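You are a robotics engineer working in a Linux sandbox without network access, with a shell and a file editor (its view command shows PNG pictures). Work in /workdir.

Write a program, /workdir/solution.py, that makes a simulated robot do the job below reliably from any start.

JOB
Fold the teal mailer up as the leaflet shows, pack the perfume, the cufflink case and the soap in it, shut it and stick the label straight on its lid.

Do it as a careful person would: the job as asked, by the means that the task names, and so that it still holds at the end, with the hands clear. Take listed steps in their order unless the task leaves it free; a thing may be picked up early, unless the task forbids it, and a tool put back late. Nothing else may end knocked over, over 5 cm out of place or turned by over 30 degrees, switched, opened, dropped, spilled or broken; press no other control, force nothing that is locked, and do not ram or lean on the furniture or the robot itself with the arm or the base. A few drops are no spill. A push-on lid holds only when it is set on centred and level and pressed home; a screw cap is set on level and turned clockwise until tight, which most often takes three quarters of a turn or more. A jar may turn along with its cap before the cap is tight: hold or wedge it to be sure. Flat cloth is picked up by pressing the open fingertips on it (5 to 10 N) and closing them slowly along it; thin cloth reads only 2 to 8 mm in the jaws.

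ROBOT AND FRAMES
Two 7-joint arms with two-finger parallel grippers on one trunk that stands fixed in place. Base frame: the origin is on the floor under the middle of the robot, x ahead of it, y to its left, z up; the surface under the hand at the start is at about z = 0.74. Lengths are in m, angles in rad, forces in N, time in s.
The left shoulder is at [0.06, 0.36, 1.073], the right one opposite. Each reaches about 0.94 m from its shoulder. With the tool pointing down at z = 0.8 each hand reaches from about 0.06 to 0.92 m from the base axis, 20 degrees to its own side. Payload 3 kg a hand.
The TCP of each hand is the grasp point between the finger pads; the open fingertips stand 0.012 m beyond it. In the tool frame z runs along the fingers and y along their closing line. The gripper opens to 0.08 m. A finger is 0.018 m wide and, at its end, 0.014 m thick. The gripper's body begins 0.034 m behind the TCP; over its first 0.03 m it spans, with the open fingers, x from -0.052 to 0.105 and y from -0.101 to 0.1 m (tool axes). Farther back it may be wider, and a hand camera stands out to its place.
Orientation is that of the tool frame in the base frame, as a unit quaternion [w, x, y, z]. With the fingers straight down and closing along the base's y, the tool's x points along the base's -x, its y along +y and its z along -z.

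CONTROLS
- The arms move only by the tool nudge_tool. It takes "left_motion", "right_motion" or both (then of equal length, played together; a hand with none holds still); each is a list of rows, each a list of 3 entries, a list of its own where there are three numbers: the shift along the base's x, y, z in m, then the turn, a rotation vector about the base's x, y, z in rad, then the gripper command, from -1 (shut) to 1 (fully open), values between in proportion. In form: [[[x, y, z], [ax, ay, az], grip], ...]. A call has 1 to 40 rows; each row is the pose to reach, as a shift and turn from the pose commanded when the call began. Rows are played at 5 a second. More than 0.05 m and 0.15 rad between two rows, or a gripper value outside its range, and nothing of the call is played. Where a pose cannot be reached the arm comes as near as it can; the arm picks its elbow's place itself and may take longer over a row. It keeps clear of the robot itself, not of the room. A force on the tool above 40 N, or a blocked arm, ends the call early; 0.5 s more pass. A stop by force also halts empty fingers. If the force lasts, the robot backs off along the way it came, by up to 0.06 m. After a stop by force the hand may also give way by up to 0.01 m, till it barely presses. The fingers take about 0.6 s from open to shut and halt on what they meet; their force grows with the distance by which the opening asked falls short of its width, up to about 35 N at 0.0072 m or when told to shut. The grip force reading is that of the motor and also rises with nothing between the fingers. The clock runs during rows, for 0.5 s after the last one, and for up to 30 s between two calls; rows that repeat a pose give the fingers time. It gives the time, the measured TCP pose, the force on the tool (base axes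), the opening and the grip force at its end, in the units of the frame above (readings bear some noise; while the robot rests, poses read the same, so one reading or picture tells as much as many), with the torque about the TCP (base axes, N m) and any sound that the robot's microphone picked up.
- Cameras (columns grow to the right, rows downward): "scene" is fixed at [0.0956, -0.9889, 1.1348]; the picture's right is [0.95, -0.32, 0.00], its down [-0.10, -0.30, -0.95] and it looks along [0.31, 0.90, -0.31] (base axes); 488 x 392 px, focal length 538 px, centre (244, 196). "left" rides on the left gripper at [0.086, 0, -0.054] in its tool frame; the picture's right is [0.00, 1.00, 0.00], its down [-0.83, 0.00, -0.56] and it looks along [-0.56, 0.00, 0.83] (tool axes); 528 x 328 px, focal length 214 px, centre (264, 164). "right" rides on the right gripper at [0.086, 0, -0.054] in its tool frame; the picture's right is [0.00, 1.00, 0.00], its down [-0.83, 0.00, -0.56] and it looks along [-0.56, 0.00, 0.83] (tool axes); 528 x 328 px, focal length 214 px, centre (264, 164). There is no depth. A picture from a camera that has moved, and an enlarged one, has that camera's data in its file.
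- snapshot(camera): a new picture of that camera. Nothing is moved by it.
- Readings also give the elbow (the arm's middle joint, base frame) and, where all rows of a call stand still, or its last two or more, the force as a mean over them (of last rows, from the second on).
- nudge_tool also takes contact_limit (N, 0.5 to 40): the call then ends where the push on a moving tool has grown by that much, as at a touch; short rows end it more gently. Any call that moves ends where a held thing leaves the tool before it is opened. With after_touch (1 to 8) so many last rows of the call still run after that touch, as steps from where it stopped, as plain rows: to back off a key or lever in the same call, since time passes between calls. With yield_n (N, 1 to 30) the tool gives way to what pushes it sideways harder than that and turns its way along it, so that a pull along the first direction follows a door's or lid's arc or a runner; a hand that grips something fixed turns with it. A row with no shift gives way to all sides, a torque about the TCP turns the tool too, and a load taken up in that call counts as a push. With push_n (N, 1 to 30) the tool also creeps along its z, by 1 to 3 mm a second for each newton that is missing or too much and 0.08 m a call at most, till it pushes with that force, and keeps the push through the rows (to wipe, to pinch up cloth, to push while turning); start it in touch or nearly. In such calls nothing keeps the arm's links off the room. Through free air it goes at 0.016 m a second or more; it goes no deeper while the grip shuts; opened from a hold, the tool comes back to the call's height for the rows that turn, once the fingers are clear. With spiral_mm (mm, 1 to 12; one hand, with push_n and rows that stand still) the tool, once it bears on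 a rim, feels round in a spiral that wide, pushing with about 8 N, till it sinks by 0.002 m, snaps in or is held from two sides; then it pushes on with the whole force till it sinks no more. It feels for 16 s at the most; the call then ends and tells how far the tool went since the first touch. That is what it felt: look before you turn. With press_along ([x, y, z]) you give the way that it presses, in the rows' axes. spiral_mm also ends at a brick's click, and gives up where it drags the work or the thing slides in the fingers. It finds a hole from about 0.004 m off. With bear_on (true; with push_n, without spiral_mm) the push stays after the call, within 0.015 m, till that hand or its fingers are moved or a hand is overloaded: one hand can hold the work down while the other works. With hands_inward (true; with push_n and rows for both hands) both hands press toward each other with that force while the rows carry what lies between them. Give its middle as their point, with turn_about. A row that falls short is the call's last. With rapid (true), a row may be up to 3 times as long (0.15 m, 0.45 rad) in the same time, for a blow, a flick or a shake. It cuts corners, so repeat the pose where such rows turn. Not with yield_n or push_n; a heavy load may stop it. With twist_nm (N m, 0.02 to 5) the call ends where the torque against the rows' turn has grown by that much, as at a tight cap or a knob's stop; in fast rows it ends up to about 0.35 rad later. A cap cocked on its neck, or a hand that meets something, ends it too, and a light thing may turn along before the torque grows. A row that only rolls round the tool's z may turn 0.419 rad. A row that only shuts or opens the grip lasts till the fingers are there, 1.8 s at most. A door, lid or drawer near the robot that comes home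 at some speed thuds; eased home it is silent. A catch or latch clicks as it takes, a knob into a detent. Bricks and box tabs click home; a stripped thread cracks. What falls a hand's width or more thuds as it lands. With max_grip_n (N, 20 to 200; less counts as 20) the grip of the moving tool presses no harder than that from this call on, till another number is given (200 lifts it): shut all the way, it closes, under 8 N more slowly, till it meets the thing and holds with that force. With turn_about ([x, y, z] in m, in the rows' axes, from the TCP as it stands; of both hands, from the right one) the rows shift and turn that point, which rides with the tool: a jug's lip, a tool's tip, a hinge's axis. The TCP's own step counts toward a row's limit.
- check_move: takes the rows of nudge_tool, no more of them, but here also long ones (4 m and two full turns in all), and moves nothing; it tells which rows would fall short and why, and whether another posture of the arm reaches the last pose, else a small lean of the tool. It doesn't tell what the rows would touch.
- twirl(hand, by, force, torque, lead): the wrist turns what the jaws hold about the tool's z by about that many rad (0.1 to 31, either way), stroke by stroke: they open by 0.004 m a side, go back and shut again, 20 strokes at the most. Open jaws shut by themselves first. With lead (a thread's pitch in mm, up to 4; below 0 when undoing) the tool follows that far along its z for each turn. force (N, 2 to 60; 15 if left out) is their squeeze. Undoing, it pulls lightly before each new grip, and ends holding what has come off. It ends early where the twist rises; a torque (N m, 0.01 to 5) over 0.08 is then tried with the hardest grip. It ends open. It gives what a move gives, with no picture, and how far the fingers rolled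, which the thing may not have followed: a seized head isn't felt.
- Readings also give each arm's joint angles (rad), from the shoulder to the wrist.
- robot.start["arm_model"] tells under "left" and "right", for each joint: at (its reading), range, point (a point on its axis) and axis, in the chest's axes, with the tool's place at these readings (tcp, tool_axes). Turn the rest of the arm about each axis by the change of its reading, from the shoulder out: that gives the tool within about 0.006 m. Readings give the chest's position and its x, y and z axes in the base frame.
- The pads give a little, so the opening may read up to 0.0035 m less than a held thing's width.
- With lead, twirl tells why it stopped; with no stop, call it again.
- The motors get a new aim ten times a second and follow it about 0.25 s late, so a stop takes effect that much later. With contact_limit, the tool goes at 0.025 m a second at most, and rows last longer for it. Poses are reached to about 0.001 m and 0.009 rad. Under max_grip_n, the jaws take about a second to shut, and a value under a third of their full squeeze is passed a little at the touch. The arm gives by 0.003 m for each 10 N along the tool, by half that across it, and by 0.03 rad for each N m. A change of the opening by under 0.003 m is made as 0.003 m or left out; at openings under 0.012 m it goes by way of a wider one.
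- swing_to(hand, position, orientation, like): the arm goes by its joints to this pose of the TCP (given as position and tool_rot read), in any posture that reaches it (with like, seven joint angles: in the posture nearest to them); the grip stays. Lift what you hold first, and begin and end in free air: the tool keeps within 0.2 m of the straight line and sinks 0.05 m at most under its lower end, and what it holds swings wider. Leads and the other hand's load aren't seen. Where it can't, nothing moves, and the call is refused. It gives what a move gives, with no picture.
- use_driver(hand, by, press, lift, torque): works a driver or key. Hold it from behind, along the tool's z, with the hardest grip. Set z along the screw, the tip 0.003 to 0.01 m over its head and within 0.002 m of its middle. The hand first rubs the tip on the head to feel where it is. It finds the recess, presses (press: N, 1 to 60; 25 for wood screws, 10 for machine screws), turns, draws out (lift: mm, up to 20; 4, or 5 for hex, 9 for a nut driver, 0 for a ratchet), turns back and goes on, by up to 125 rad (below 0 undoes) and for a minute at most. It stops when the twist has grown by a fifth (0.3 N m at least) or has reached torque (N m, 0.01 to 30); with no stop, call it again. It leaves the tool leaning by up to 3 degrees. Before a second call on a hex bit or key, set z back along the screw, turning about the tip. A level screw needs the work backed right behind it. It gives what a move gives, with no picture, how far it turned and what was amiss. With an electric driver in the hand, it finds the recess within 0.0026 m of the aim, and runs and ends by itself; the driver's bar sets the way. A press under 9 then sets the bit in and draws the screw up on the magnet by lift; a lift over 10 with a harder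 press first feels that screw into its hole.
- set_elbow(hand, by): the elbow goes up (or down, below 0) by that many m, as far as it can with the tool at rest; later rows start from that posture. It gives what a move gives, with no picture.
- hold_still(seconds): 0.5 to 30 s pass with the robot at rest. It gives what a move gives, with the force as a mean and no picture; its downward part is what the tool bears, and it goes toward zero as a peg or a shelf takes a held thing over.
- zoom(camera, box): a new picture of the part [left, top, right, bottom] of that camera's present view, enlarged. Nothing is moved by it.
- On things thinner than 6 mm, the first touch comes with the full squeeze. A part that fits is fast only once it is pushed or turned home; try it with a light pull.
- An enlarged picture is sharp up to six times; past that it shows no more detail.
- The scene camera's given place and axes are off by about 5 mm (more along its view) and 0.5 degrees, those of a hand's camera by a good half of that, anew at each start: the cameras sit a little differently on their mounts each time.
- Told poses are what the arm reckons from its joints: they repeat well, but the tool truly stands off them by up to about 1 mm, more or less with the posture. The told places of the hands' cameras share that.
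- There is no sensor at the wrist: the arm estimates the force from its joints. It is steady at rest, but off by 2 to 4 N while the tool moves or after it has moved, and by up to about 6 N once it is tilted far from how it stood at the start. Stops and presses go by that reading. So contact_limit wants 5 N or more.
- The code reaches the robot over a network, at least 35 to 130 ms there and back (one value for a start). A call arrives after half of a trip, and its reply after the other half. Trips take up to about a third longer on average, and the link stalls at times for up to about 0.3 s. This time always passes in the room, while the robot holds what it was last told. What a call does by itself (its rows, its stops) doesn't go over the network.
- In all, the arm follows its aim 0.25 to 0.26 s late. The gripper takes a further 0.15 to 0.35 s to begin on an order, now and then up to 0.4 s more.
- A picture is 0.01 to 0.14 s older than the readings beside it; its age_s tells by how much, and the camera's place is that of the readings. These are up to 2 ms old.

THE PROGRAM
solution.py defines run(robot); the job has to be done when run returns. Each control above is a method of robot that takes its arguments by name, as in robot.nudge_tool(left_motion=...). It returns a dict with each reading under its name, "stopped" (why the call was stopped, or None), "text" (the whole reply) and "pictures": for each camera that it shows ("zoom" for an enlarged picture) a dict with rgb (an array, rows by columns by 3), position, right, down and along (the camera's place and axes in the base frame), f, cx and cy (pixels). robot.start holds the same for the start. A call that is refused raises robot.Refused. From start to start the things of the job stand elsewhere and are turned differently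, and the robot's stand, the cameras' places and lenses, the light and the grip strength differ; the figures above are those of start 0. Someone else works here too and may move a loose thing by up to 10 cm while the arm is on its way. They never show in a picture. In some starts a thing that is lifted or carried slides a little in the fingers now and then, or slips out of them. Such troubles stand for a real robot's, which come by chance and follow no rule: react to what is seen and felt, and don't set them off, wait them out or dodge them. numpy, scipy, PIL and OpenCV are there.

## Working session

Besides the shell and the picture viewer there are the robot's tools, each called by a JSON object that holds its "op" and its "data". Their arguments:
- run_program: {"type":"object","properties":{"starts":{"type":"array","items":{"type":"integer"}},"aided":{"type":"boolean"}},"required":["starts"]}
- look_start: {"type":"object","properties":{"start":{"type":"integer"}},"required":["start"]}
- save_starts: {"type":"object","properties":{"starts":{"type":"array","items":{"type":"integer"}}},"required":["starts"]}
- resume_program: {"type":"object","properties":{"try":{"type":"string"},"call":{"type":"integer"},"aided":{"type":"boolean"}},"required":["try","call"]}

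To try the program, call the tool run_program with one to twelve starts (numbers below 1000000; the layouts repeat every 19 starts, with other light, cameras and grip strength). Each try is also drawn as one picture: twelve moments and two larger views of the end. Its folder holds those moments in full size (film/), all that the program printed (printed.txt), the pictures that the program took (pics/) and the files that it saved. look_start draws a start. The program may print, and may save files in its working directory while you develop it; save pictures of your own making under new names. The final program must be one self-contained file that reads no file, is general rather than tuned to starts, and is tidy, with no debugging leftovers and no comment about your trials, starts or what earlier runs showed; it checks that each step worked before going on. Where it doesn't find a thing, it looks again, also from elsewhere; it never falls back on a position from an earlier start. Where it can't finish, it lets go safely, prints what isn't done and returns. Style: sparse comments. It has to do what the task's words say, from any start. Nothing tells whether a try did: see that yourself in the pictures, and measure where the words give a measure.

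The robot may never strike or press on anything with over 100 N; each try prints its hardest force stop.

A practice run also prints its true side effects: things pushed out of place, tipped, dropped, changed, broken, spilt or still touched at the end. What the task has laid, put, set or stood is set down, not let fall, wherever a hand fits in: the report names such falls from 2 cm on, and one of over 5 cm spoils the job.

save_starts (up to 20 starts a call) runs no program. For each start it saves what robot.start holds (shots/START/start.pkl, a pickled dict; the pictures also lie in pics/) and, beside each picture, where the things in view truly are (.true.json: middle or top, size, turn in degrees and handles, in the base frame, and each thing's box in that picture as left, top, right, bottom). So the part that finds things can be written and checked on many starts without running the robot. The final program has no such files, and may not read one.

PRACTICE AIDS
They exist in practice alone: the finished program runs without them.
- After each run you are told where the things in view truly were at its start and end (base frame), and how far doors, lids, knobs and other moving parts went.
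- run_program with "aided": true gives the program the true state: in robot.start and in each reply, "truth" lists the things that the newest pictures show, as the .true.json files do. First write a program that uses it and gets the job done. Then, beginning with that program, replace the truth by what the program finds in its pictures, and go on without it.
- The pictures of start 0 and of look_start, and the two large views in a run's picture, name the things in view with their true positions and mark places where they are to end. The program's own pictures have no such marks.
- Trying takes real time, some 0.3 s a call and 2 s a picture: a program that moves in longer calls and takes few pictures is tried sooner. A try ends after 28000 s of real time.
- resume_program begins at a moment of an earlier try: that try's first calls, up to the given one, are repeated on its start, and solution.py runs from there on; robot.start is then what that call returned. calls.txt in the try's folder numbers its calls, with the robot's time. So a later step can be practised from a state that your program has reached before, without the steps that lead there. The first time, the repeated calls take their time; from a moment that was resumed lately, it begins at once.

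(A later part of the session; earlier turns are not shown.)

```bash
cd /workdir && cat dev/hooks.py; cat /tmp/lk.py /tmp/seq.py 2>/dev/null
```

```text
# ---- dev hooks
import pickle as _pk, sys as _sys, time as _time, traceback as _tb, base64 as _b64
_TN={'front':'front wall','back':'back wall','lid':'lid','tuck':'tuck flap'}
for _h in HANDS:
    for _a,_b in(('front ear','front ear'),('back ear','back ear'),('outer','outer wall'),('top','wall top'),('inner','inner wall'),('wing','lid wing')): _TN[f'{_h} {_a}']=f'{_h} {_b}'
def _ab(n): return ''.join(w[0] for w in n.split()).upper() if n!='lid' else 'LID'
def _v(x,d=0): return ','.join(f'{a:.{d}f}' for a in np.ravel(x))
def _ts(t): return np.r_[np.array(t['centre'])*1000,t['yaw'],t['tilt']]
class _Done(Exception): pass
_CHEAT=False
class _Rec:
    def __init__(s,r):
        s.r=r;s.start=r.start;s.Refused=r.Refused;s.n=_RESUME['n'] if _RESUME else 0;s.f=open('replies.txt','w');s.l=open('log.txt','w');s.T={};s.seen={};s.t=0;s.job=None;s.note(r.start)
    def log(s,*a): print(*a,file=s.l,flush=True)
    def note(s,o):
        new={t['name'].replace('teal mailer ',''):t for t in o.get('truth',[])};s.T.update(new);out=''
        s.fresh=getattr(s,'fresh') | set(new) if 'fresh' in s.__dict__ else set()
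        for n,t in s.T.items():
            v=np.array([t['now']]) if 'now' in t else _ts(t) if 'tilt' in t else None
            if v is not None and np.abs(v-s.seen.get(n,0)).max()>1.6: s.seen[n]=v;out+=f" {_ab(n) if 'now' in t else n.split()[-1]}={_v(v)}"
        return out
    def __getattr__(s,k):
        def f(**kw):
            fr=_sys._getframe(1)
            while fr.f_code.co_name in('play','move','go','visit','views','picture','<listcomp>','g'): fr=fr.f_back
            where=f'{fr.f_code.co_name}+{fr.f_lineno-fr.f_code.co_firstlineno}'
            s.n+=1
            try: o=getattr(s.r,k)(**kw)
            except s.Refused as e: s.log(s.n,where,'!! REFUSED',k,e);raise
            s.f.write(f'== {s.n} {k}\n'+o.get('text','')+'\n');s.f.flush()
            if k=='snapshot':
                _pk.dump((where,kw['camera'],{**{a:b for a,b in s.job.arms.reply.items() if a!='pictures'},**o,'truth':list(s.T.values()),'job':_state(s.job)}),open(f'shot{s.n:03d}.pkl','wb'));d=s.note(o)
                if d: s.log(s.n,'shot',d)
            else:
                s.t=o['time_s'];x=' | '.join(l[:110] for l in o['text'].split('\n') if not l.startswith(('stops so far','time_s','left_','right_','chest','left joints allow','right joints allow')))
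                F=' '.join(f"{h[0]}F={_v(o[h+'_wrist_force'])}" for h in HANDS if np.linalg.norm(o[h+'_wrist_force'])>7)
                s.log(s.n,f'{s.t:.0f}s',where if k=='nudge_tool' else k,F,s.note(o),'!! '+x if x else '')
            return o
        return f
def _state(j):
    r=j.room
    return _pk.loads(_pk.dumps(dict(n=j.robot.n,cams={h:(c.mount,c.wood) for h,c in j.cameras.items()},mailer=j.mailer.state,blocks=[(b.state,b.foot,b.size) for b in j.goods+[j.label]],
        room=r and (r.front,r.left,np.r_[r.leaflet.o[:2],r.leaflet.yaw]),spots={k:s.spot for k,s in j.stages.items()},pinching=j.pinching,aim={h:(q.p,q.R,q.w) for h,q in j.arms.aim.items()})))
def _restore(j,S):
    for h,c in j.cameras.items(): c.mount,c.wood=S['cams'][h]
    j.mailer.state=S['mailer'].copy();j.pinching=S['pinching'];j.arms.aim={h:Pose(*q) for h,q in S['aim'].items()}
    for b,v in zip(j.goods+[j.label],S['blocks']): b.state,b.foot,b.size=v
    for h,u in (('left',10),('right',13)):
        if S['i']>u: j.mailer.lock(h)
    j.room=Room(*S['room'],j.label)
    if S['spots']:
        _plan(j)
        for k,s in S['spots'].items(): j.stages[k].spot=s
_plan=Job.plan;_U=dict(i=0,depth=0,trail=[]);_Q={}
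def _unit(name):
    f=getattr(Job,name)
    def g(j,*a,**kw):
        R=j.robot;top=not _U['depth']
        if top:
            _U['i']+=1
            if _RESUME and _U['i']<_RESUME['i']: return
            if _RESUME and _U['i']==_RESUME['i']:
                _restore(j,_RESUME)
                if _RESUME.get('fresh'):
                    j.arms.aim={h:j.arms.measured(h) for h in HANDS};_U['depth']+=1;j.look(**{'left outer':90,'left top':79,'left inner':101,'back':89});_U['depth']-=1
                elif _U['i']>13: _U['depth']+=1;j.look();_U['depth']-=1
            if _U['i']>_UNTIL: raise _Done()
            tag=getattr(a[0],'__name__',str(a[0])[:24]) if a else name;_U['tag']=f"{_U['i']}:{tag}"
            R.log(f"#### unit {_U['i']} {tag} call {R.n}");_pk.dump({**_state(j),'i':_U['i']},open(f"unit{_U['i']:02d}.pkl",'wb'))
        _U['depth']+=1;t0=_time.process_time()
        if name=='look': R.fresh=set()
        try: return f(j,*a,**kw)
        finally:
            _U['depth']-=1;T=R.T;m=j.mailer
            if name in('look','survey'):
                s=f"  >{name} {_v(m.state[:3])} share={_Q.get('fit',0):.2f} ov={_Q.get('overlap',0):.2f} cpu={_time.process_time()-t0:.1f}"
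                if 'teal mailer' in T:
                    s+=' err='+_v(wrap(m.state[:3]-_ts(T['teal mailer'])[[0,1,3]]),1)+''.join(f" {_ab(b)}:{m[a]:.0f}/{T[b]['now']:.0f}" for a,b in _TN.items() if b in T and abs(m[a]-T[b]['now'])>5)
                else: s+=''.join(f' {_ab(b)}={m[a]:.0f}' for a,b in _TN.items() if abs(m[a])>3)
                R.log(s)
                if name=='look' and 'teal mailer' in T and _CHEAT:
                    tr=_ts(T['teal mailer'])[[0,1,3]]
                    if np.abs(wrap(m.state[:3]-tr)).max()>3.5: m.state[:3]=tr;R.log('  !! CHEAT pose')
                    for a,b in _TN.items():
                        if b in R.fresh and abs(m[a]-T[b]['now'])>14: m[a]=T[b]['now'];R.log('  !! CHEAT',a)
            if name=='survey' and j.room: R.log('  room',j.room.front,j.room.left,_v(_state(j)['room'][2]),f"cal={_Q['calibrate']:.2f} lines={_Q['table_lines']:.2f}",*[_v(c.mount,1) for c in j.cameras.values()])
            if name=='plan': R.log('  spots',*[f'{k}:{_v(s.spot[:2])}({s.cost(s.spot[None,:2])[0]:.0f})' for k,s in j.stages.items()],f'cpu={_time.process_time()-t0:.1f}')
            if name=='find':
                b=a[0];R.log(f"  >find {b.name} {_v(b.state) if b.state is not None else ''} match={_Q['search']:.2f} share={_Q.get('fit',0):.2f}",_v(wrap(b.state-_ts(T[b.name])[[0,1,3]],180),1) if b.name in T and b.state is not None else '')
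    setattr(Job,name,g)
for _n in('survey','plan','clear_space','look','fold','lock','retry','stick','find'): _unit(_n)
def _spy(name):
    f=globals()[name]
    def g(*a,**kw):
        o=f(*a,**kw)
        if name=='fit' and isinstance(a[0],HeldLabel) and abs(a[1][2]-_U['R'].job.mailer.state[2])<1 and _U.setdefault('k',0)!=_U['R'].n: _U['k']=_U['R'].n;_U['R'].log('  >held',_v(o[0],1),f'{o[1]:.2f}')
        _Q[name]=o[0]/o[1] if name=='overlap' else o[-1] if isinstance(o,tuple) else o;return o
    globals()[name]=g
for _n in('fit','overlap','search','calibrate','table_lines'): _spy(_n)
_run,_init=run,Job.__init__
def _init2(j,robot): _init(j,robot);robot.job=j
Job.__init__=_init2
def run(robot):
    R=_U['R']=_Rec(robot)
    def init(s,*a): R.log('  !!',type(s).__name__,str(a[0])[:70])
    Trouble.__init__=init
    try: _run(R)
    except _Done: pass
    except Exception: R.log(_tb.format_exc());print(_tb.format_exc()[-300:])
    print(_U.get('tag'),f't={R.t:.0f}')
import glob,sys
for d in sorted(glob.glob('runs/082_*')+glob.glob('runs/085_*')+glob.glob('runs/095_*')):
    L=[l.split() for l in open(d+'/calls.txt')]
    L=[l for l in L if l and l[0].isdigit()]
    t=[float(l[1]) for l in L];k=[l[3] for l in L];dt=[0]+[b-a for a,b in zip(t,t[1:])]
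    out=[]
    for i in range(2,len(L)-14):
        if k[i]==k[i+1]==k[i+2]=='nudge_tool' and 1.05<dt[i]<1.5 and 3.3<dt[i+1]<3.75 and 1.8<dt[i+2]<3.3 and 1.8<dt[i+3]<3.3 and k[i+3]=='nudge_tool' and k[i+4]=='nudge_tool':
            j=i
            while k[j]!='snapshot': j+=1
            if j-i>=8 and j-i<40: out.append(f"{L[i][0]}:"+','.join(f'{x:.1f}' for x in dt[i+2:j]))
    print(d[5:],len(out));
    if len(out)!=2: print('    '+'\n    '.join(out))
import sys
def seq(s):
    L=[l.split() for l in open(f'/workdir/runs/{s}/calls.txt')];out=[];t0=0;line=''
    for n,t,_,k in L:
        t=float(t)
        if k=='snapshot':
            line+=' P'
        else:
            if line.endswith('P') and len(line)>60: out.append(line);line=''
            if not line: line=f'[{n} {t0:.0f}s]'
            line+=f" {'S' if k=='swing_to' else ''}{t-t0:.1f}"
        t0=t
    return out+[line]
for s in sys.argv[1:]: print('==',s);print('\n'.join(seq(s)))
```

```bash
cd /workdir && ls -d runs/08[0-9]* runs/09[0-5]* | sed 's/_.*//' | sort | uniq -c; for d in $(ls -d runs/084_* | head -3); do echo == $d; sed -n '/#### unit 13/,/#### unit 14/p' $d/log.txt | cut -c1-170 | grep -v "shot" | head -32; done
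```

```text
      8 runs/080
     12 runs/081
     12 runs/082
     12 runs/083
     12 runs/084
     12 runs/085
      1 runs/086
      1 runs/087
      1 runs/088
      1 runs/089
      1 runs/090
      8 runs/091
      1 runs/092
      1 runs/093
      1 runs/094
     12 runs/095
== runs/084_start124
#### unit 13 right call 281
282 569s lock_side+13   
283 572s swing_to lF=-0,-2,7  
284 573s lock_side+15   ROW=49 RBE=85 RIW=36 
285 576s lock_side+16   ROW=87 RWT=8 RBE=89 RFE=89 RIW=46 
286 578s lock_side+17   ROW=90 RWT=19 RIW=96 
287 580s free_wall+3   RIW=100 
288 582s lock_side+25   mailer=511,8,741,-90,0 RWT=46 RIW=126 
289 584s press_side+6 rF=-1,-3,11  RWT=56 RIW=123 
290 586s press_side+10 rF=-0,-1,12  RWT=60 RIW=120 
291 587s press_side+10 rF=-2,-4,14  RWT=62 RIW=118 
292 588s press_side+10 rF=-4,-5,19  
293 589s press_side+10 rF=-4,-6,22  
294 590s press_side+10 rF=-6,-7,26  RWT=64 RIW=116 
295 591s press_side+10 rF=-6,-7,29  
296 593s press_side+10 rF=-7,-8,31  RWT=68 RIW=112 
297 594s press_side+10 rF=-7,-8,34  RWT=70 RIW=110 
298 595s press_side+10 rF=-5,-7,32  RWT=73 RIW=107 
299 596s press_side+10 rF=-5,-6,30  mailer=512,10,742,-90,0 RWT=80 RIW=100 !! heard: click, click
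300 597s press_side+11   mailer=509,9,742,-90,0 
301 600s press_side+14   
302 602s mailer_views+2   
305 605s mailer_views+4   
307 607s mailer_views+5   
308 610s mailer_views+4   
310 612s mailer_views+5   
  >look 509,9,-91 share=0.80 ov=0.85 cpu=0.9 err=0.4,-0.1,-0.6 RWT:64/79 RIW:38/100
#### unit 14 the perfume could not be call 310
== runs/084_start125
#### unit 13 right call 252
253 514s lock_side+13   
254 516s swing_to   
255 518s lock_side+15   RBE=85 RIW=38 RWT=4 ROW=49 
256 521s lock_side+16   RBE=89 RIW=48 RWT=6 ROW=88 RFE=89 
257 524s lock_side+17   RIW=98 RWT=16 ROW=90 
258 526s free_wall+3   RIW=102 
259 528s lock_side+25 rF=3,2,10  mailer=512,9,741,-90,0 RIW=127 RWT=43 
260 530s press_side+6 rF=-0,-3,10  RIW=121 RWT=56 
261 532s press_side+10 rF=-1,-2,11  RIW=118 RWT=62 
262 533s press_side+10 rF=-1,0,13  RIW=104 RWT=76 
263 534s press_side+10 rF=-2,-0,14  RIW=100 RWT=80 !! heard: click, click
264 535s press_side+11   mailer=510,10,742,-90,0 
265 538s press_side+14   
266 540s mailer_views+2   
269 543s mailer_views+4   
271 546s mailer_views+5   
272 548s mailer_views+4   
274 551s mailer_views+5   
  >look 510,10,-91 share=0.81 ov=0.88 cpu=0.9 err=-0.9,0.4,-0.5 RWT:34/79 RIW:36/100
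#### unit 14 the perfume could not be call 274
== runs/084_start126
#### unit 13 right call 237
238 468s lock_side+13 lF=-1,1,9  
239 470s lock_side+15 lF=-2,-3,12  RBE=85 RWT=5 RIW=38 ROW=49 
240 473s lock_side+16 lF=-0,-0,11  RBE=89 RWT=6 RIW=47 ROW=88 RFE=89 
241 475s lock_side+17 lF=1,-1,10  RWT=16 RIW=99 ROW=90 
242 477s free_wall+3   RWT=14 RIW=104 
243 479s lock_side+25 rF=2,4,6  mailer=521,57,741,-90,0 RWT=44 RIW=127 
244 482s press_side+6 rF=-1,-2,10  RWT=54 RIW=123 
245 484s press_side+10   RWT=60 RIW=120 !! stopped in row 3 (right hand): the held thing left the tool; the commanded pose is now the measured one
246 484s press_side+10 rF=-1,-2,12  
247 486s press_side+10 rF=-3,-3,14  RWT=62 RIW=118 
248 487s press_side+10 rF=-3,-2,16  RWT=74 RIW=106 
249 488s press_side+10 rF=-4,-3,20  RWT=80 RIW=101 !! heard: click, click
250 489s press_side+11   
251 492s press_side+14   
252 495s mailer_views+2   
255 497s mailer_views+4   
257 500s mailer_views+5   
258 502s mailer_views+4   
260 504s mailer_views+5   
  >look 520,60,-90 share=0.79 ov=0.85 cpu=0.9 err=-1.1,1.5,-0.4 RWT:64/78 RIW:43/101
#### unit 14 the perfume could not be call 260
```

```bash
cd /workdir && for d in runs/105_start162 runs/105_start161; do echo == $d; sed -n '/#### unit 13/,$p' $d/log.txt | cut -c1-150 | grep -v "shot" | head -75; done
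```

```text
== runs/105_start162
#### unit 13 right call 289
290 592s lock_side+12   
291 595s swing_to   
292 596s lock_side+14   RBE=85 ROW=51 RWT=10 RIW=27 
293 600s lock_side+15   mailer=511,0,741,-90,0 RBE=89 ROW=89 RWT=13 RIW=37 RFE=90 
294 602s lock_side+16   ROW=90 RWT=46 RIW=66 
295 604s free_wall+3   RWT=48 
296 607s lock_side+20   RWT=50 
297 610s lock_side+21   
298 611s lock_side+23 lF=-1,6,4  RIW=64 
299 614s lock_side+24   mailer=511,-2,742,-91,0 BW=89 RWT=78 RIW=85 !! stopped in row 6 (right hand): the held thing left the tool; the commanded pose
300 615s lock_side+24   
301 617s lock_side+25   mailer=511,1,741,-90,0 
302 618s lock_side+26 rF=-2,4,7  RWT=75 RIW=95 
303 619s press_side+3   RWT=73 RIW=107 !! stopped in row 2 (right hand): the held thing left the tool; the commanded pose is now the measured one
304 621s press_side+3   
  !! Stopped FAULT press
305 624s withdraw+11   
306 628s withdraw+11   
307 630s mailer_views+2   
310 633s mailer_views+4   
312 636s mailer_views+5   
313 638s mailer_views+4   
315 641s mailer_views+5   
  >look 509,1,-90 share=0.84 ov=0.82 cpu=0.7 err=-0.7,1.2,-0.4 RWT:64/73 RIW:39/106
== runs/105_start161
#### unit 13 right call 254
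255 517s lock_side+12 lF=-0,4,9  
256 518s lock_side+14 lF=0,3,9  RBE=85 ROW=50 RIW=31 
257 522s lock_side+15 lF=0,5,9  RBE=89 ROW=87 RWT=11 RIW=41 RFE=89 
258 523s lock_side+16 lF=0,4,9  ROW=90 RWT=38 RIW=77 
259 526s free_wall+3   RIW=80 
260 528s lock_side+20   RWT=36 RIW=82 
261 532s lock_side+21   RIW=84 
262 533s lock_side+23 lF=1,10,6  mailer=501,45,742,-90,0 RWT=34 
263 535s lock_side+24   RIW=130 !! stopped in row 6 (right hand): the held thing left the tool; the commanded pose is now the measured one
264 536s lock_side+24   
265 537s lock_side+25   mailer=500,48,741,-90,0 
266 539s lock_side+26   mailer=499,45,742,-90,0 RWT=48 RIW=124 !! stopped in row 2 (right hand): the held thing left the tool; the commanded pose is n
267 541s lock_side+26   
268 543s press_side+3   RWT=57 RIW=122 !! stopped in row 5 (right hand): the held thing left the tool; the commanded pose is now the measured one
269 544s press_side+3   
  !! Stopped FAULT press
270 547s withdraw+11   RWT=59 
271 551s withdraw+11   mailer=502,17,741,-91,0 RBE=86 ROW=50 RWT=32 RIW=74 RFE=87 
272 553s mailer_views+2   
273 556s swing_to   
276 558s mailer_views+4   
278 560s mailer_views+5   
279 563s mailer_views+4   
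281 565s mailer_views+5   
  >look 502,17,-91 share=0.81 ov=0.84 cpu=0.8 err=0.2,-0.3,-0.2 RWT:64/32 RIW:38/74
282 568s pinch_wall+3   
283 571s pinch_wall+5   
284 572s pinch_wall+6 lF=-1,2,12  mailer=500,45,742,-90,0 
285 573s mailer_views+2 lF=-1,2,12  
287 576s mailer_views+4 lF=-1,1,12  
289 578s mailer_views+5 lF=-0,2,11  
  >look 499,44,-90 share=0.93 ov=0.90 cpu=0.2 err=-0.6,-0.6,0.0 RWT:64/32 RIW:36/74
290 581s lock_side+12 lF=-2,2,11  
291 582s lock_side+14 lF=-2,2,14  
292 586s lock_side+15 lF=-3,2,12  RBE=89 ROW=87 RFE=89 
293 588s lock_side+16 lF=-2,2,11  ROW=89 RWT=36 RIW=84 
294 590s free_wall+3   mailer=501,53,741,-90,0 ROW=80 RIW=88 
295 593s lock_side+20   
296 596s lock_side+21   LID=2 
297 597s lock_side+23 lF=-0,8,7  mailer=500,48,742,-90,0 ROW=86 RIW=86 
298 599s lock_side+24   mailer=500,46,741,-90,0 ROW=90 RWT=48 RIW=119 
299 600s lock_side+25   
300 602s lock_side+26   mailer=499,43,741,-90,0 RWT=52 RIW=123 
301 605s press_side+6 rF=-2,-0,10  mailer=500,45,742,-90,0 RWT=58 RIW=120 
302 606s press_side+10 rF=-2,-2,13  RWT=67 RIW=113 
303 608s press_side+10 rF=-2,-2,13  RWT=78 RIW=102 
304 609s press_side+10 rF=-2,-5,17  RWT=80 RIW=100 !! heard: click, click
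305 611s press_side+11   
306 613s press_side+14   
307 617s lock_side+28   
308 619s mailer_views+2   
309 621s swing_to   
312 623s mailer_views+4   
314 626s mailer_views+5   
315 628s mailer_views+4   
317 631s mailer_views+5   
  >look 499,45,-90 share=0.84 ov=0.86 cpu=0.7 err=-0.1,-0.4,-0.2 RWT:64/79 RIW:39/100
```

```bash
cd /workdir && cat > /tmp/wt.py <<'E'
import glob,re,sys
for d in sorted(sum((glob.glob(f'runs/{a}_*') for a in sys.argv[1:]),[])):
    try: L=open(d+'/log.txt').read().split('\n')
    except: continue
    st={};out=[];seen=set();prev=None
    for l in L:
        m=re.match(r'#### unit (\d+)',l)
        if m: u=int(m[1])
        if ' free_wall' in l and u in(10,13) and u not in seen:
            seen.add(u);s='L' if u==10 else 'R'
            out.append(f"{s}: start {first} roll4 {st.get(s+'WT',0)}/{st.get(s+'IW',0)}")
        if 'lock_side' in l and prev!=u:
            prev=u;s='L' if u==10 else 'R';first=f"{st.get(s+'OW',0)}/{st.get(s+'WT',0)}/{st.get(s+'IW',0)}"
        for k,v in re.findall(r' ([LR](?:WT|IW|OW))=(-?\d+)',l): st[k]=int(v)
    print(d[5:],' | '.join(out))
E
python3 /tmp/wt.py 082 083 084 105
```

```text
083_start112 L: start 44/3/29 roll4 16/98 | R: start 45/2/29 roll4 15/100
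083_start113 L: start 44/0/30 roll4 11/107 | R: start 45/4/26 roll4 20/94
083_start114 L: start 45/0/29 roll4 14/100 | R: start 45/2/28 roll4 16/99
083_start115 L: start 44/4/26 roll4 18/97 | R: start 44/4/27 roll4 22/94
083_start116 L: start 44/6/25 roll4 37/79 | R: start 45/0/29 roll4 15/98
083_start117 L: start 44/4/27 roll4 16/100 | R: start 45/2/28 roll4 13/102
083_start118 L: start 45/4/26 roll4 16/100 | R: start 44/2/28 roll4 16/99
083_start119 L: start 44/2/28 roll4 16/96 | R: start 44/4/26 roll4 22/93
083_start120 L: start 45/2/29 roll4 14/98 | R: start 44/0/29 roll4 13/102
083_start121 L: start 44/3/27 roll4 16/97 | R: start 45/4/26 roll4 16/100
083_start122 L: start 45/2/28 roll4 15/102 | R: start 44/3/29 roll4 15/101
083_start123 L: start 44/3/28 roll4 17/98 | R: start 45/6/24 roll4 23/88
084_start124 L: start 45/5/24 roll4 21/92 | R: start 44/4/28 roll4 19/96
084_start125 L: start 44/3/28 roll4 15/100 | R: start 44/2/29 roll4 16/98
084_start126 L: start 44/4/25 roll4 17/96 | R: start 44/3/27 roll4 16/99
084_start127 L: start 44/0/29 roll4 11/106 | R: start 44/2/29 roll4 14/103
084_start128 L: start 44/3/28 roll4 16/97 | R: start 45/6/24 roll4 26/85
084_start129 L: start 44/0/29 roll4 14/102 | R: start 44/4/26 roll4 23/91
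084_start130 L: start 44/2/30 roll4 12/104 | R: start 44/6/26 roll4 28/87
084_start131 L: start 44/0/29 roll4 14/100 | R: start 43/3/32 roll4 20/98
084_start132 L: start 44/0/30 roll4 14/102 | R: start 44/3/29 roll4 18/98
084_start133 L: start 44/2/27 roll4 12/103 | R: start 44/4/26 roll4 21/96
084_start134 L: start 44/2/29 roll4 12/105 | R: start 45/3/28 roll4 16/100
084_start135 L: start 44/2/28 roll4 16/99 | R: start 45/0/29 roll4 15/99
105_start160 L: start 44/0/30 roll4 12/102 | R: start 44/6/24 roll4 33/84
105_start161 L: start 44/0/29 roll4 14/99 | R: start 44/7/23 roll4 38/77
105_start162 L: start 44/2/29 roll4 15/101 | R: start 45/6/20 roll4 46/66
105_start163 L: start 44/4/26 roll4 17/98 | R: start 44/6/23 roll4 47/68
105_start164 L: start 44/4/26 roll4 17/98 | R: start 45/9/20 roll4 52/62
105_start165 L: start 44/0/29 roll4 15/101 | R: start 44/6/24 roll4 36/80
105_start166 L: start 44/0/32 roll4 13/103 | R: start 45/7/21 roll4 45/68
105_start167 L: start 44/6/24 roll4 29/85 | R: start 45/8/22 roll4 50/63
105_start168 L: start 44/3/29 roll4 15/100 | R: start 45/10/21 roll4 56/58
105_start169 L: start 44/2/29 roll4 14/101 | R: start 44/8/23 roll4 48/64
```

```bash
cd /workdir && for d in runs/105_start162 runs/105_start168 runs/084_start124 runs/084_start125; do echo == $d; sed -n '/#### unit 12/,/#### unit 13/p' $d/log.txt | cut -c1-150 | grep -v "shot\|mailer_views" ; grep ">look" $d/log.txt | sed -n '8,14p' | cut -c1-100; done; ls -la dev/final_v*.py; diff dev/final_v1.py dev/final_v2.py
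```

```text
== runs/105_start162
#### unit 12 curl_side call 278
279 561s curl_side+8 lF=-3,0,7  
280 564s feel_edge+2   
281 566s feel_edge+4 lF=-4,3,6 rF=1,-9,1  
282 569s curl_side+10   RWT=8 RIW=32 
283 579s curl_side+11   mailer=511,-1,743,-90,1 ROW=61 RWT=6 RIW=20 RFE=88 
284 581s curl_side+11   ROW=45 
  >look 510,0,-90 share=0.85 ov=0.85 cpu=0.4 err=-0.6,0.2,-0.3 LLW:15/5 RBE:84/90 RWT:0/7 RLW:-5/0
#### unit 13 right call 289
  >look 480,-0,-90 share=0.92 ov=0.89 cpu=0.5 err=0.5,0.7,0.2
  >look 479,0,-90 share=0.90 ov=0.87 cpu=0.6 err=0.3,0.1,0.3 BW:80/145
  >look 510,-0,-90 share=0.90 ov=0.88 cpu=0.3 err=0.0,0.8,0.2
  >look 511,-2,-90 share=0.91 ov=0.88 cpu=0.4 err=0.0,0.5,0.1
  >look 511,-1,-90 share=0.90 ov=0.85 cpu=0.4 err=-0.2,-0.1,0.2
  >look 506,-5,-97 share=0.84 ov=0.85 cpu=1.6 err=-0.1,0.5,-0.1 BW:81/87 LWT:64/24 LIW:30/74
  >look 510,-0,-90 share=0.83 ov=0.88 cpu=0.3 err=0.1,0.6,-0.3 LFE:104/87 LWT:64/24 LIW:29/74
== runs/105_start168
#### unit 12 curl_side call 319
320 635s curl_side+8   
321 637s feel_edge+2   
322 639s feel_edge+4 lF=-1,0,7  
323 643s curl_side+10 lF=-1,3,10  RIW=30 RWT=10 
324 652s curl_side+11 lF=-1,2,7  RBE=86 RIW=21 ROW=57 
325 654s curl_side+11 lF=-1,2,7  ROW=45 
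  >look 500,-1,-90 share=0.83 ov=0.86 cpu=0.4 err=2.3,0.7,-0.3 RWT:0/10 RIW:29/22
#### unit 13 right call 330
  >look 386,-14,-91 share=0.94 ov=0.96 cpu=0.7 err=2.1,0.1,0.5
  >look 454,-6,-90 share=0.91 ov=0.96 cpu=0.2 err=1.8,0.3,0.5
  >look 459,-4,-92 share=0.88 ov=0.91 cpu=0.7 err=1.8,0.3,-0.2
  >look 431,-0,-90 share=0.92 ov=0.94 cpu=0.2 err=2.4,1.0,0.3
  >look 432,-1,-90 share=0.88 ov=0.92 cpu=0.4 err=2.8,0.4,0.2
  >look 431,-0,-89 share=0.86 ov=0.90 cpu=1.4 err=2.6,0.5,0.5 BW:81/143
  >look 497,0,-90 share=0.90 ov=0.93 cpu=0.3 err=1.6,0.4,0.4
== runs/084_start124
#### unit 12 curl_side call 270
271 539s curl_side+8   
272 542s feel_edge+2   
273 544s feel_edge+4   
274 547s curl_side+10   RWT=4 RIW=36 
275 557s curl_side+11   ROW=58 RIW=28 
276 559s curl_side+11   ROW=44 
  >look 510,1,-90 share=0.85 ov=0.87 cpu=0.4 err=-0.9,0.0,-0.1 RBE:83/89
#### unit 13 right call 281
  >look 481,-1,-90 share=0.94 ov=0.90 cpu=0.2 err=0.1,0.4,0.1
  >look 481,-0,-90 share=0.90 ov=0.91 cpu=0.4 err=0.8,-0.2,-0.1
  >look 480,0,-90 share=0.88 ov=0.89 cpu=0.5 err=-0.2,-0.9,0.3 BW:80/144
  >look 511,-0,-90 share=0.92 ov=0.89 cpu=0.3 err=0.8,-0.5,0.0
  >look 511,-1,-90 share=0.91 ov=0.89 cpu=0.4 err=1.0,-0.6,0.0
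  >look 511,-1,-90 share=0.90 ov=0.85 cpu=0.4 err=-0.2,-0.5,-0.0
  >look 509,-7,-93 share=0.83 ov=0.86 cpu=1.7 err=0.1,-0.6,0.2 LFE:83/90 LBE:84/90 LWT:64/80 LIW:6/9
== runs/084_start125
#### unit 12 curl_side call 241
242 481s curl_side+8 lF=-4,1,6  
243 484s feel_edge+2   
244 486s feel_edge+4 lF=-4,2,6  
245 490s curl_side+10   RIW=38 RWT=2 
246 500s curl_side+11 lF=-2,5,5  RIW=27 ROW=59 RFE=87 
247 502s curl_side+11 lF=-2,4,5  RIW=29 ROW=44 
  >look 510,1,-90 share=0.88 ov=0.86 cpu=0.4 err=-0.7,-0.7,-0.2 RBE:84/91
#### unit 13 right call 252
  >look 450,-1,-90 share=0.91 ov=0.92 cpu=0.4 err=0.8,-0.5,0.2
  >look 448,-0,-89 share=0.92 ov=0.90 cpu=0.5 err=0.1,-0.4,0.5 BW:81/144
  >look 511,-0,-90 share=0.89 ov=0.95 cpu=0.3 err=0.6,-0.4,0.2
  >look 511,-2,-90 share=0.87 ov=0.95 cpu=0.4 err=0.1,-0.6,0.1
  >look 511,-0,-90 share=0.89 ov=0.92 cpu=0.4 err=0.2,-0.0,0.2
  >look 509,-5,-93 share=0.83 ov=0.88 cpu=1.0 err=0.4,-0.1,0.3 LFE:82/90 LBE:84/90 LWT:64/79 LIW:3/1
  >look 510,0,-90 share=0.90 ov=0.89 cpu=0.3 err=-0.5,-0.8,0.0
-rw-r--r-- 1 agent agent 83472 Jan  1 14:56 dev/final_v1.py
-rw-r--r-- 1 agent agent 84348 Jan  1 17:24 dev/final_v2.py
140a141
>     wing = [(79.5, 121.5), (98.5, 129), (108.5, 137.5), (122, 155), (131.3, 171), (131.3, 209.5), (79.5, 227.5)]
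148c149
<                 ("wing", "lid", 79.5, [(79.5, 121.5), (98.5, 129), (108.5, 137.5), (122, 155), (131.3, 171), (131.3, 209.5), (79.5, 227.5)])):
---
>                 ("wing", "lid", 79.5, wing)):
367c368,369
<                 value /= cv2.GaussianBlur(cv2.dilate(np.maximum(0.85 * value, 0.7 * R), np.ones((41, 41), np.uint8)), (0, 0), 8)
---
>                 level = cv2.GaussianBlur(cv2.dilate(np.maximum(0.85 * value, 0.7 * R), np.ones((41, 41), np.uint8)), (0, 0), 8)
>                 value = np.maximum(value / np.maximum(level, 0.55), np.clip(0.55 * R, 0.2, 0.5))
1048c1050
<         arms.move({work: [roll(88, 12, 60, 4), roll(88, 12, 110, 6), roll(60, 12, 150, 6), backing(140, 70, 130)]})
---
>         arms.move({work: [roll(88, 12)] * 4 + [roll(88, 12, 60, 4), roll(88, 12, 110, 6), roll(60, 12, 150, 6), backing(140, 70, 130)]})
1061c1063
< def label_grip(L, x, z, w=0, lean=73):
---
> def label_grip(L, x, z, w=0, lean=73, pitch=0):
1063c1065
<     return L.pose((x, -35, z), down(-90, lean), w)
---
>     return L.pose((x, -35, z), rot("x", pitch) @ down(-90, lean), w)
1078c1080
<     arms.move({"right": label_grip(D, 16, 112, 0, 65)}, 15)
---
>     arms.move({"right": label_grip(D, 16, 112, 0, 65, 5)}, 15)
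1082,1083c1084,1085
<     """The right hand sets the label's long edge on the lid and lets go once the left one pins it."""
<     pin = lambda x, z, lean=26: D.pose((x, 22, 64 + z), down(180, lean, 180), 0, (8, 0, 0))
---
>     """The right hand sets the label's long edge on the lid and lets go once the left one pins it at two points."""
>     pin = lambda x, z, lean=26: D.pose((x, 12, 64 + z), down(180, lean, 180), 28, (8, 0, 0))
1288a1291
>         shoulder, inside = self.arms.chain[hand].point[0], self.room.inside(grid(0))
1290,1291c1293,1294
<             return around(self.arms.chain[hand].point[0], 700) & (GRID_Y < -170)
<         return around(self.arms.chain[hand].point[0], 780) & (self.room.inside(grid(0)) > 0)
---
>             return around(shoulder, 700) & (inside > 40) & (GRID_Y < -170)
>         return around(shoulder, 780) & (inside > 0)
1307,1310c1310,1315
<             if match > 0.25 and self.find(self.label, wide[1:], self.reachable("right")):
<                 self.room = Room(*lines, self.label)
<                 if all([self.find(good, [wide[0], across[0]], self.reachable("left")) for good in self.goods]):
<                     return
---
>             self.room = Room(*lines, self.label)
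>             if (match > 0.25 and self.find(self.label, wide[1:], self.reachable("right"))
>                     and all(self.find(good, [wide[0], across[0]], self.reachable("left")) for good in self.goods)):
>                 with suppress(Stopped):
>                     self.sight(self.label, "right")
>                 return
1378c1383,1387
<         """Takes a hand to a pose, swinging out to its own side as far as it takes to clear the mailer."""
---
>         """Takes a hand to a pose, out to its own side as far as it takes to clear the mailer, and round the leaflet."""
>         def clearance(way):
>             poses = [q for a, b in zip(way, way[1:]) for q in route(hand, a, b)]
>             return min(12, *(self.room.gap(filled(hand_hulls(q)), self.mailer.blocks()).min() for q in poses))
> 
1384c1393,1395
<         self.arms.go({hand: way + [goal]}, **options)
---
>         near, far = sorted(way, key=lambda q: q.p[0])
>         detour = [way[0], self.arms.uncramped(hand, far.shifted((near.p[0] - far.p[0], 0, 0))), way[1]]
>         self.arms.go({hand: (detour if clearance(detour) > clearance(way) + 3 else way) + [goal]}, **options)
1657c1668
<         state = np.r_[D.world((0, 0, 0))[:2], D.yaw, 98, -10, -25]
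---
>         guesses = [np.r_[D.world((0, y, 0))[:2], D.yaw + yaw, 105, 0, -26] for y in (0, 8) for yaw in (0, -10, 10)]
1659,1660c1670,1672
<             state, share = fit(held, state, [self.picture("left")], range(6), (16, 8, 4, 2.5))
<             if share < 0.6:
---
>             pictures = [self.picture("left")]
>             state, share = max((fit(held, s, pictures, range(6), (12, 6, 4, 2.5)) for s in guesses), key=lambda f: f[1])
>             if share < 0.5:
1662c1674,1676
<             turn = Rot.align_vectors([D.R[:, 1]], [held.axes(state)[:, 1]])[0]
---
>             if share < 0.8:
>                 continue
>             turn = Rot.from_rotvec(0.72 * Rot.align_vectors([D.R[:, 1]], [held.axes(state)[:, 1]])[0].as_rotvec())
1667c1681
<             if np.degrees(turn.magnitude()) < 2.5:
---
>             if np.degrees(turn.magnitude()) < 1.5:
1669d1682
<             state = np.r_[(middle + shift)[:2], D.yaw, middle[2] - TABLE, 0, state[5]]
```

```bash
cd /workdir && for d in runs/105_start168 runs/105_start164 runs/084_start124; do echo == $d; sed -n '1,/#### unit 13/p' $d/log.txt | grep -n "RWT=\|RIW=\|ROW=\|####" | cut -c1-170 | tail -22; done; ./build final && diff solution.py dev/final_v2.py | head -70; cp dev/final_v2.py solution.py; grep -n "max_grip_n" src/*.py
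```

```text
== runs/105_start168
1:#### unit 1 survey call 0
14:#### unit 2 plan call 12
16:#### unit 3 clear_space call 12
81:#### unit 4 look call 78
85:#### unit 5 <lambda> call 82
130:#### unit 6 fold_front call 132
158:#### unit 7 fold_back call 163
186:#### unit 8 fold_ears call 197
209:#### unit 9 curl_side call 221
220:#### unit 10 left call 232
276:#### unit 11 fold_ears call 293
301:#### unit 12 curl_side call 319
305:323 643s curl_side+10 lF=-1,3,10  RIW=30 RWT=10 
306:324 652s curl_side+11 lF=-1,2,7  RBE=86 RIW=21 ROW=57 
307:325 654s curl_side+11 lF=-1,2,7  ROW=45 
312:#### unit 13 right call 330
== runs/105_start164
1:#### unit 1 survey call 0
14:#### unit 2 plan call 12
16:#### unit 3 clear_space call 12
61:#### unit 4 look call 57
64:#### unit 5 <lambda> call 60
84:#### unit 6 fold_front call 81
109:#### unit 7 fold_back call 109
138:#### unit 8 fold_ears call 144
161:#### unit 9 curl_side call 168
172:#### unit 10 left call 179
229:#### unit 11 fold_ears call 241
253:#### unit 12 curl_side call 266
257:270 523s curl_side+10   RIW=31 RWT=9 
258:271 533s curl_side+11 lF=1,2,9  mailer=522,51,744,-90,1 RIW=20 ROW=59 RFE=87 
259:272 535s curl_side+11 lF=1,0,10  ROW=45 
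264:#### unit 13 right call 277
== runs/084_start124
1:#### unit 1 survey call 0
14:#### unit 2 plan call 12
16:#### unit 3 clear_space call 12
64:#### unit 4 look call 59
67:#### unit 5 <lambda> call 62
88:#### unit 6 fold_front call 84
141:#### unit 7 fold_back call 146
170:#### unit 8 fold_ears call 181
193:#### unit 9 curl_side call 205
204:#### unit 10 left call 216
231:#### unit 11 fold_ears call 245
255:#### unit 12 curl_side call 270
259:274 547s curl_side+10   RWT=4 RIW=36 
260:275 557s curl_side+11   ROW=58 RIW=28 
261:276 559s curl_side+11   ROW=44 
266:#### unit 13 right call 281
981c981
< def lock_side(arms, F, back):
---
> def lock_side(arms, F, back_is_loose):
986,987c986
<     tuck = lambda a, w, r=201, x=-62: F.pose(rot("x", a - 90) @ (x, 0, r) + (0, 59, 1.5), rot("x", a - 90) @ down(180, 36, 180), w)
<     above = F.pose((-85, -60, 260), down(180, 36, 180), 80)
---
>     prop = lambda y, z: F.pose((-57, y, z), down(180, 36, 180), 0, (0, -13.6, 0))
990,992c989,993
<     for b, r, lean in ((150, 13, 50), (172, 16, 37), (190, 20, 26), (210, 25, 14), (228, 30, 5), (243, 35, 0), (255, 40, 0), (262, 42, 0)):
<         w = (92.6 - inner_point(90, b, r)[0]) / cosd(lean)
<         roll.append(F.pose(inner_point(90, b, r), down(-90, lean), w, (0, w / 2, 0)))
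---
>     # The hand pushes the mailer along a little: an outer wall that leans out jams the inner one on the ears.
>     for b, r, lean, push in ((150, 13, 50, 0), (172, 16, 37, 0), (190, 20, 26, 0), (210, 25, 14, 1), (228, 30, 5, 4),
>                              (243, 35, 0, 7), (255, 40, 0, 8), (262, 42, 0, 8)):
>         w, pushed = (92.6 - inner_point(90, b, r)[0]) / cosd(lean), Frame(F.world((-push, 0, 0)), F.yaw, F.side)
>         roll.append(pushed.pose(inner_point(90, b, r), down(-90, lean), w, (0, w / 2, 0)))
1001,1009c1002,1009
<     arms.move({hold: [above, tuck(back, 80, 270), tuck(back, 80, 235)]}, 30)
<     arms.move({hold: [tuck(back, w) for w in (80, 30, 0, 0, 0)] + [tuck(91, 0)]}, 15)
<     # The mailer is drawn against the working hand, since an outer wall that leans out jams the inner one on the ears.
<     arms.move({hold: tuck(91, 0, 200, -55)}, 4)
<     arms.move({work: roll[4:7]}, 6)
<     arms.move({hold: [tuck(92.5, 14, 201, x) for x in (-55, -55, -55, -60)]})
<     arms.move({work: [roll[7], astride(F, 22, 13)]}, 6)
<     press_side(arms, F)
<     arms.move({hold: [tuck(90, 50), tuck(90, 50, 260), above], work: ready(F, work)})
---
>     above = F.pose((-85, -60, 260), down(180, 36, 180))
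>     if back_is_loose:
>         arms.move({hold: [above, prop(180, 265), prop(186, 186)]}, 30)
>         arms.move({hold: [prop(150, 190), prop(110, 200), prop(53.5, 205)]}, 15)
>     arms.move({work: roll[4:] + [astride(pushed, 22, 13)]}, 6)
>     press_side(arms, pushed)
>     if back_is_loose:
>         arms.move({hold: [prop(96, 205), prop(108, 270), above], work: ready(F, work)})
1409c1409
<                     (lambda arms, F: lock_side(arms, F, 90 if s > 0 else 70), s)]
---
>                     (lambda arms, F: lock_side(arms, F, s < 0), s)]
1583c1583
<         self.fold(lambda arms, F: lock_side(arms, F, self.mailer["back"]), side, hand,
---
>         self.fold(lambda arms, F: lock_side(arms, F, side < 0), side, hand,
src/g_job.py:285:                    self.arms.move({hand: [q, q, back, back.up(max(10, TABLE + 200 - back.p[2])).jaws(80)]}, 15, max_grip_n=200)
src/g_job.py:359:        self.arms.move({"left": grip.jaws(0)}, max_grip_n=25)
src/g_job.py:373:        self.arms.move({"left": [q.up(z) for z in (0, 0, 8, 25, 50, 85)]}, max_grip_n=200)
```

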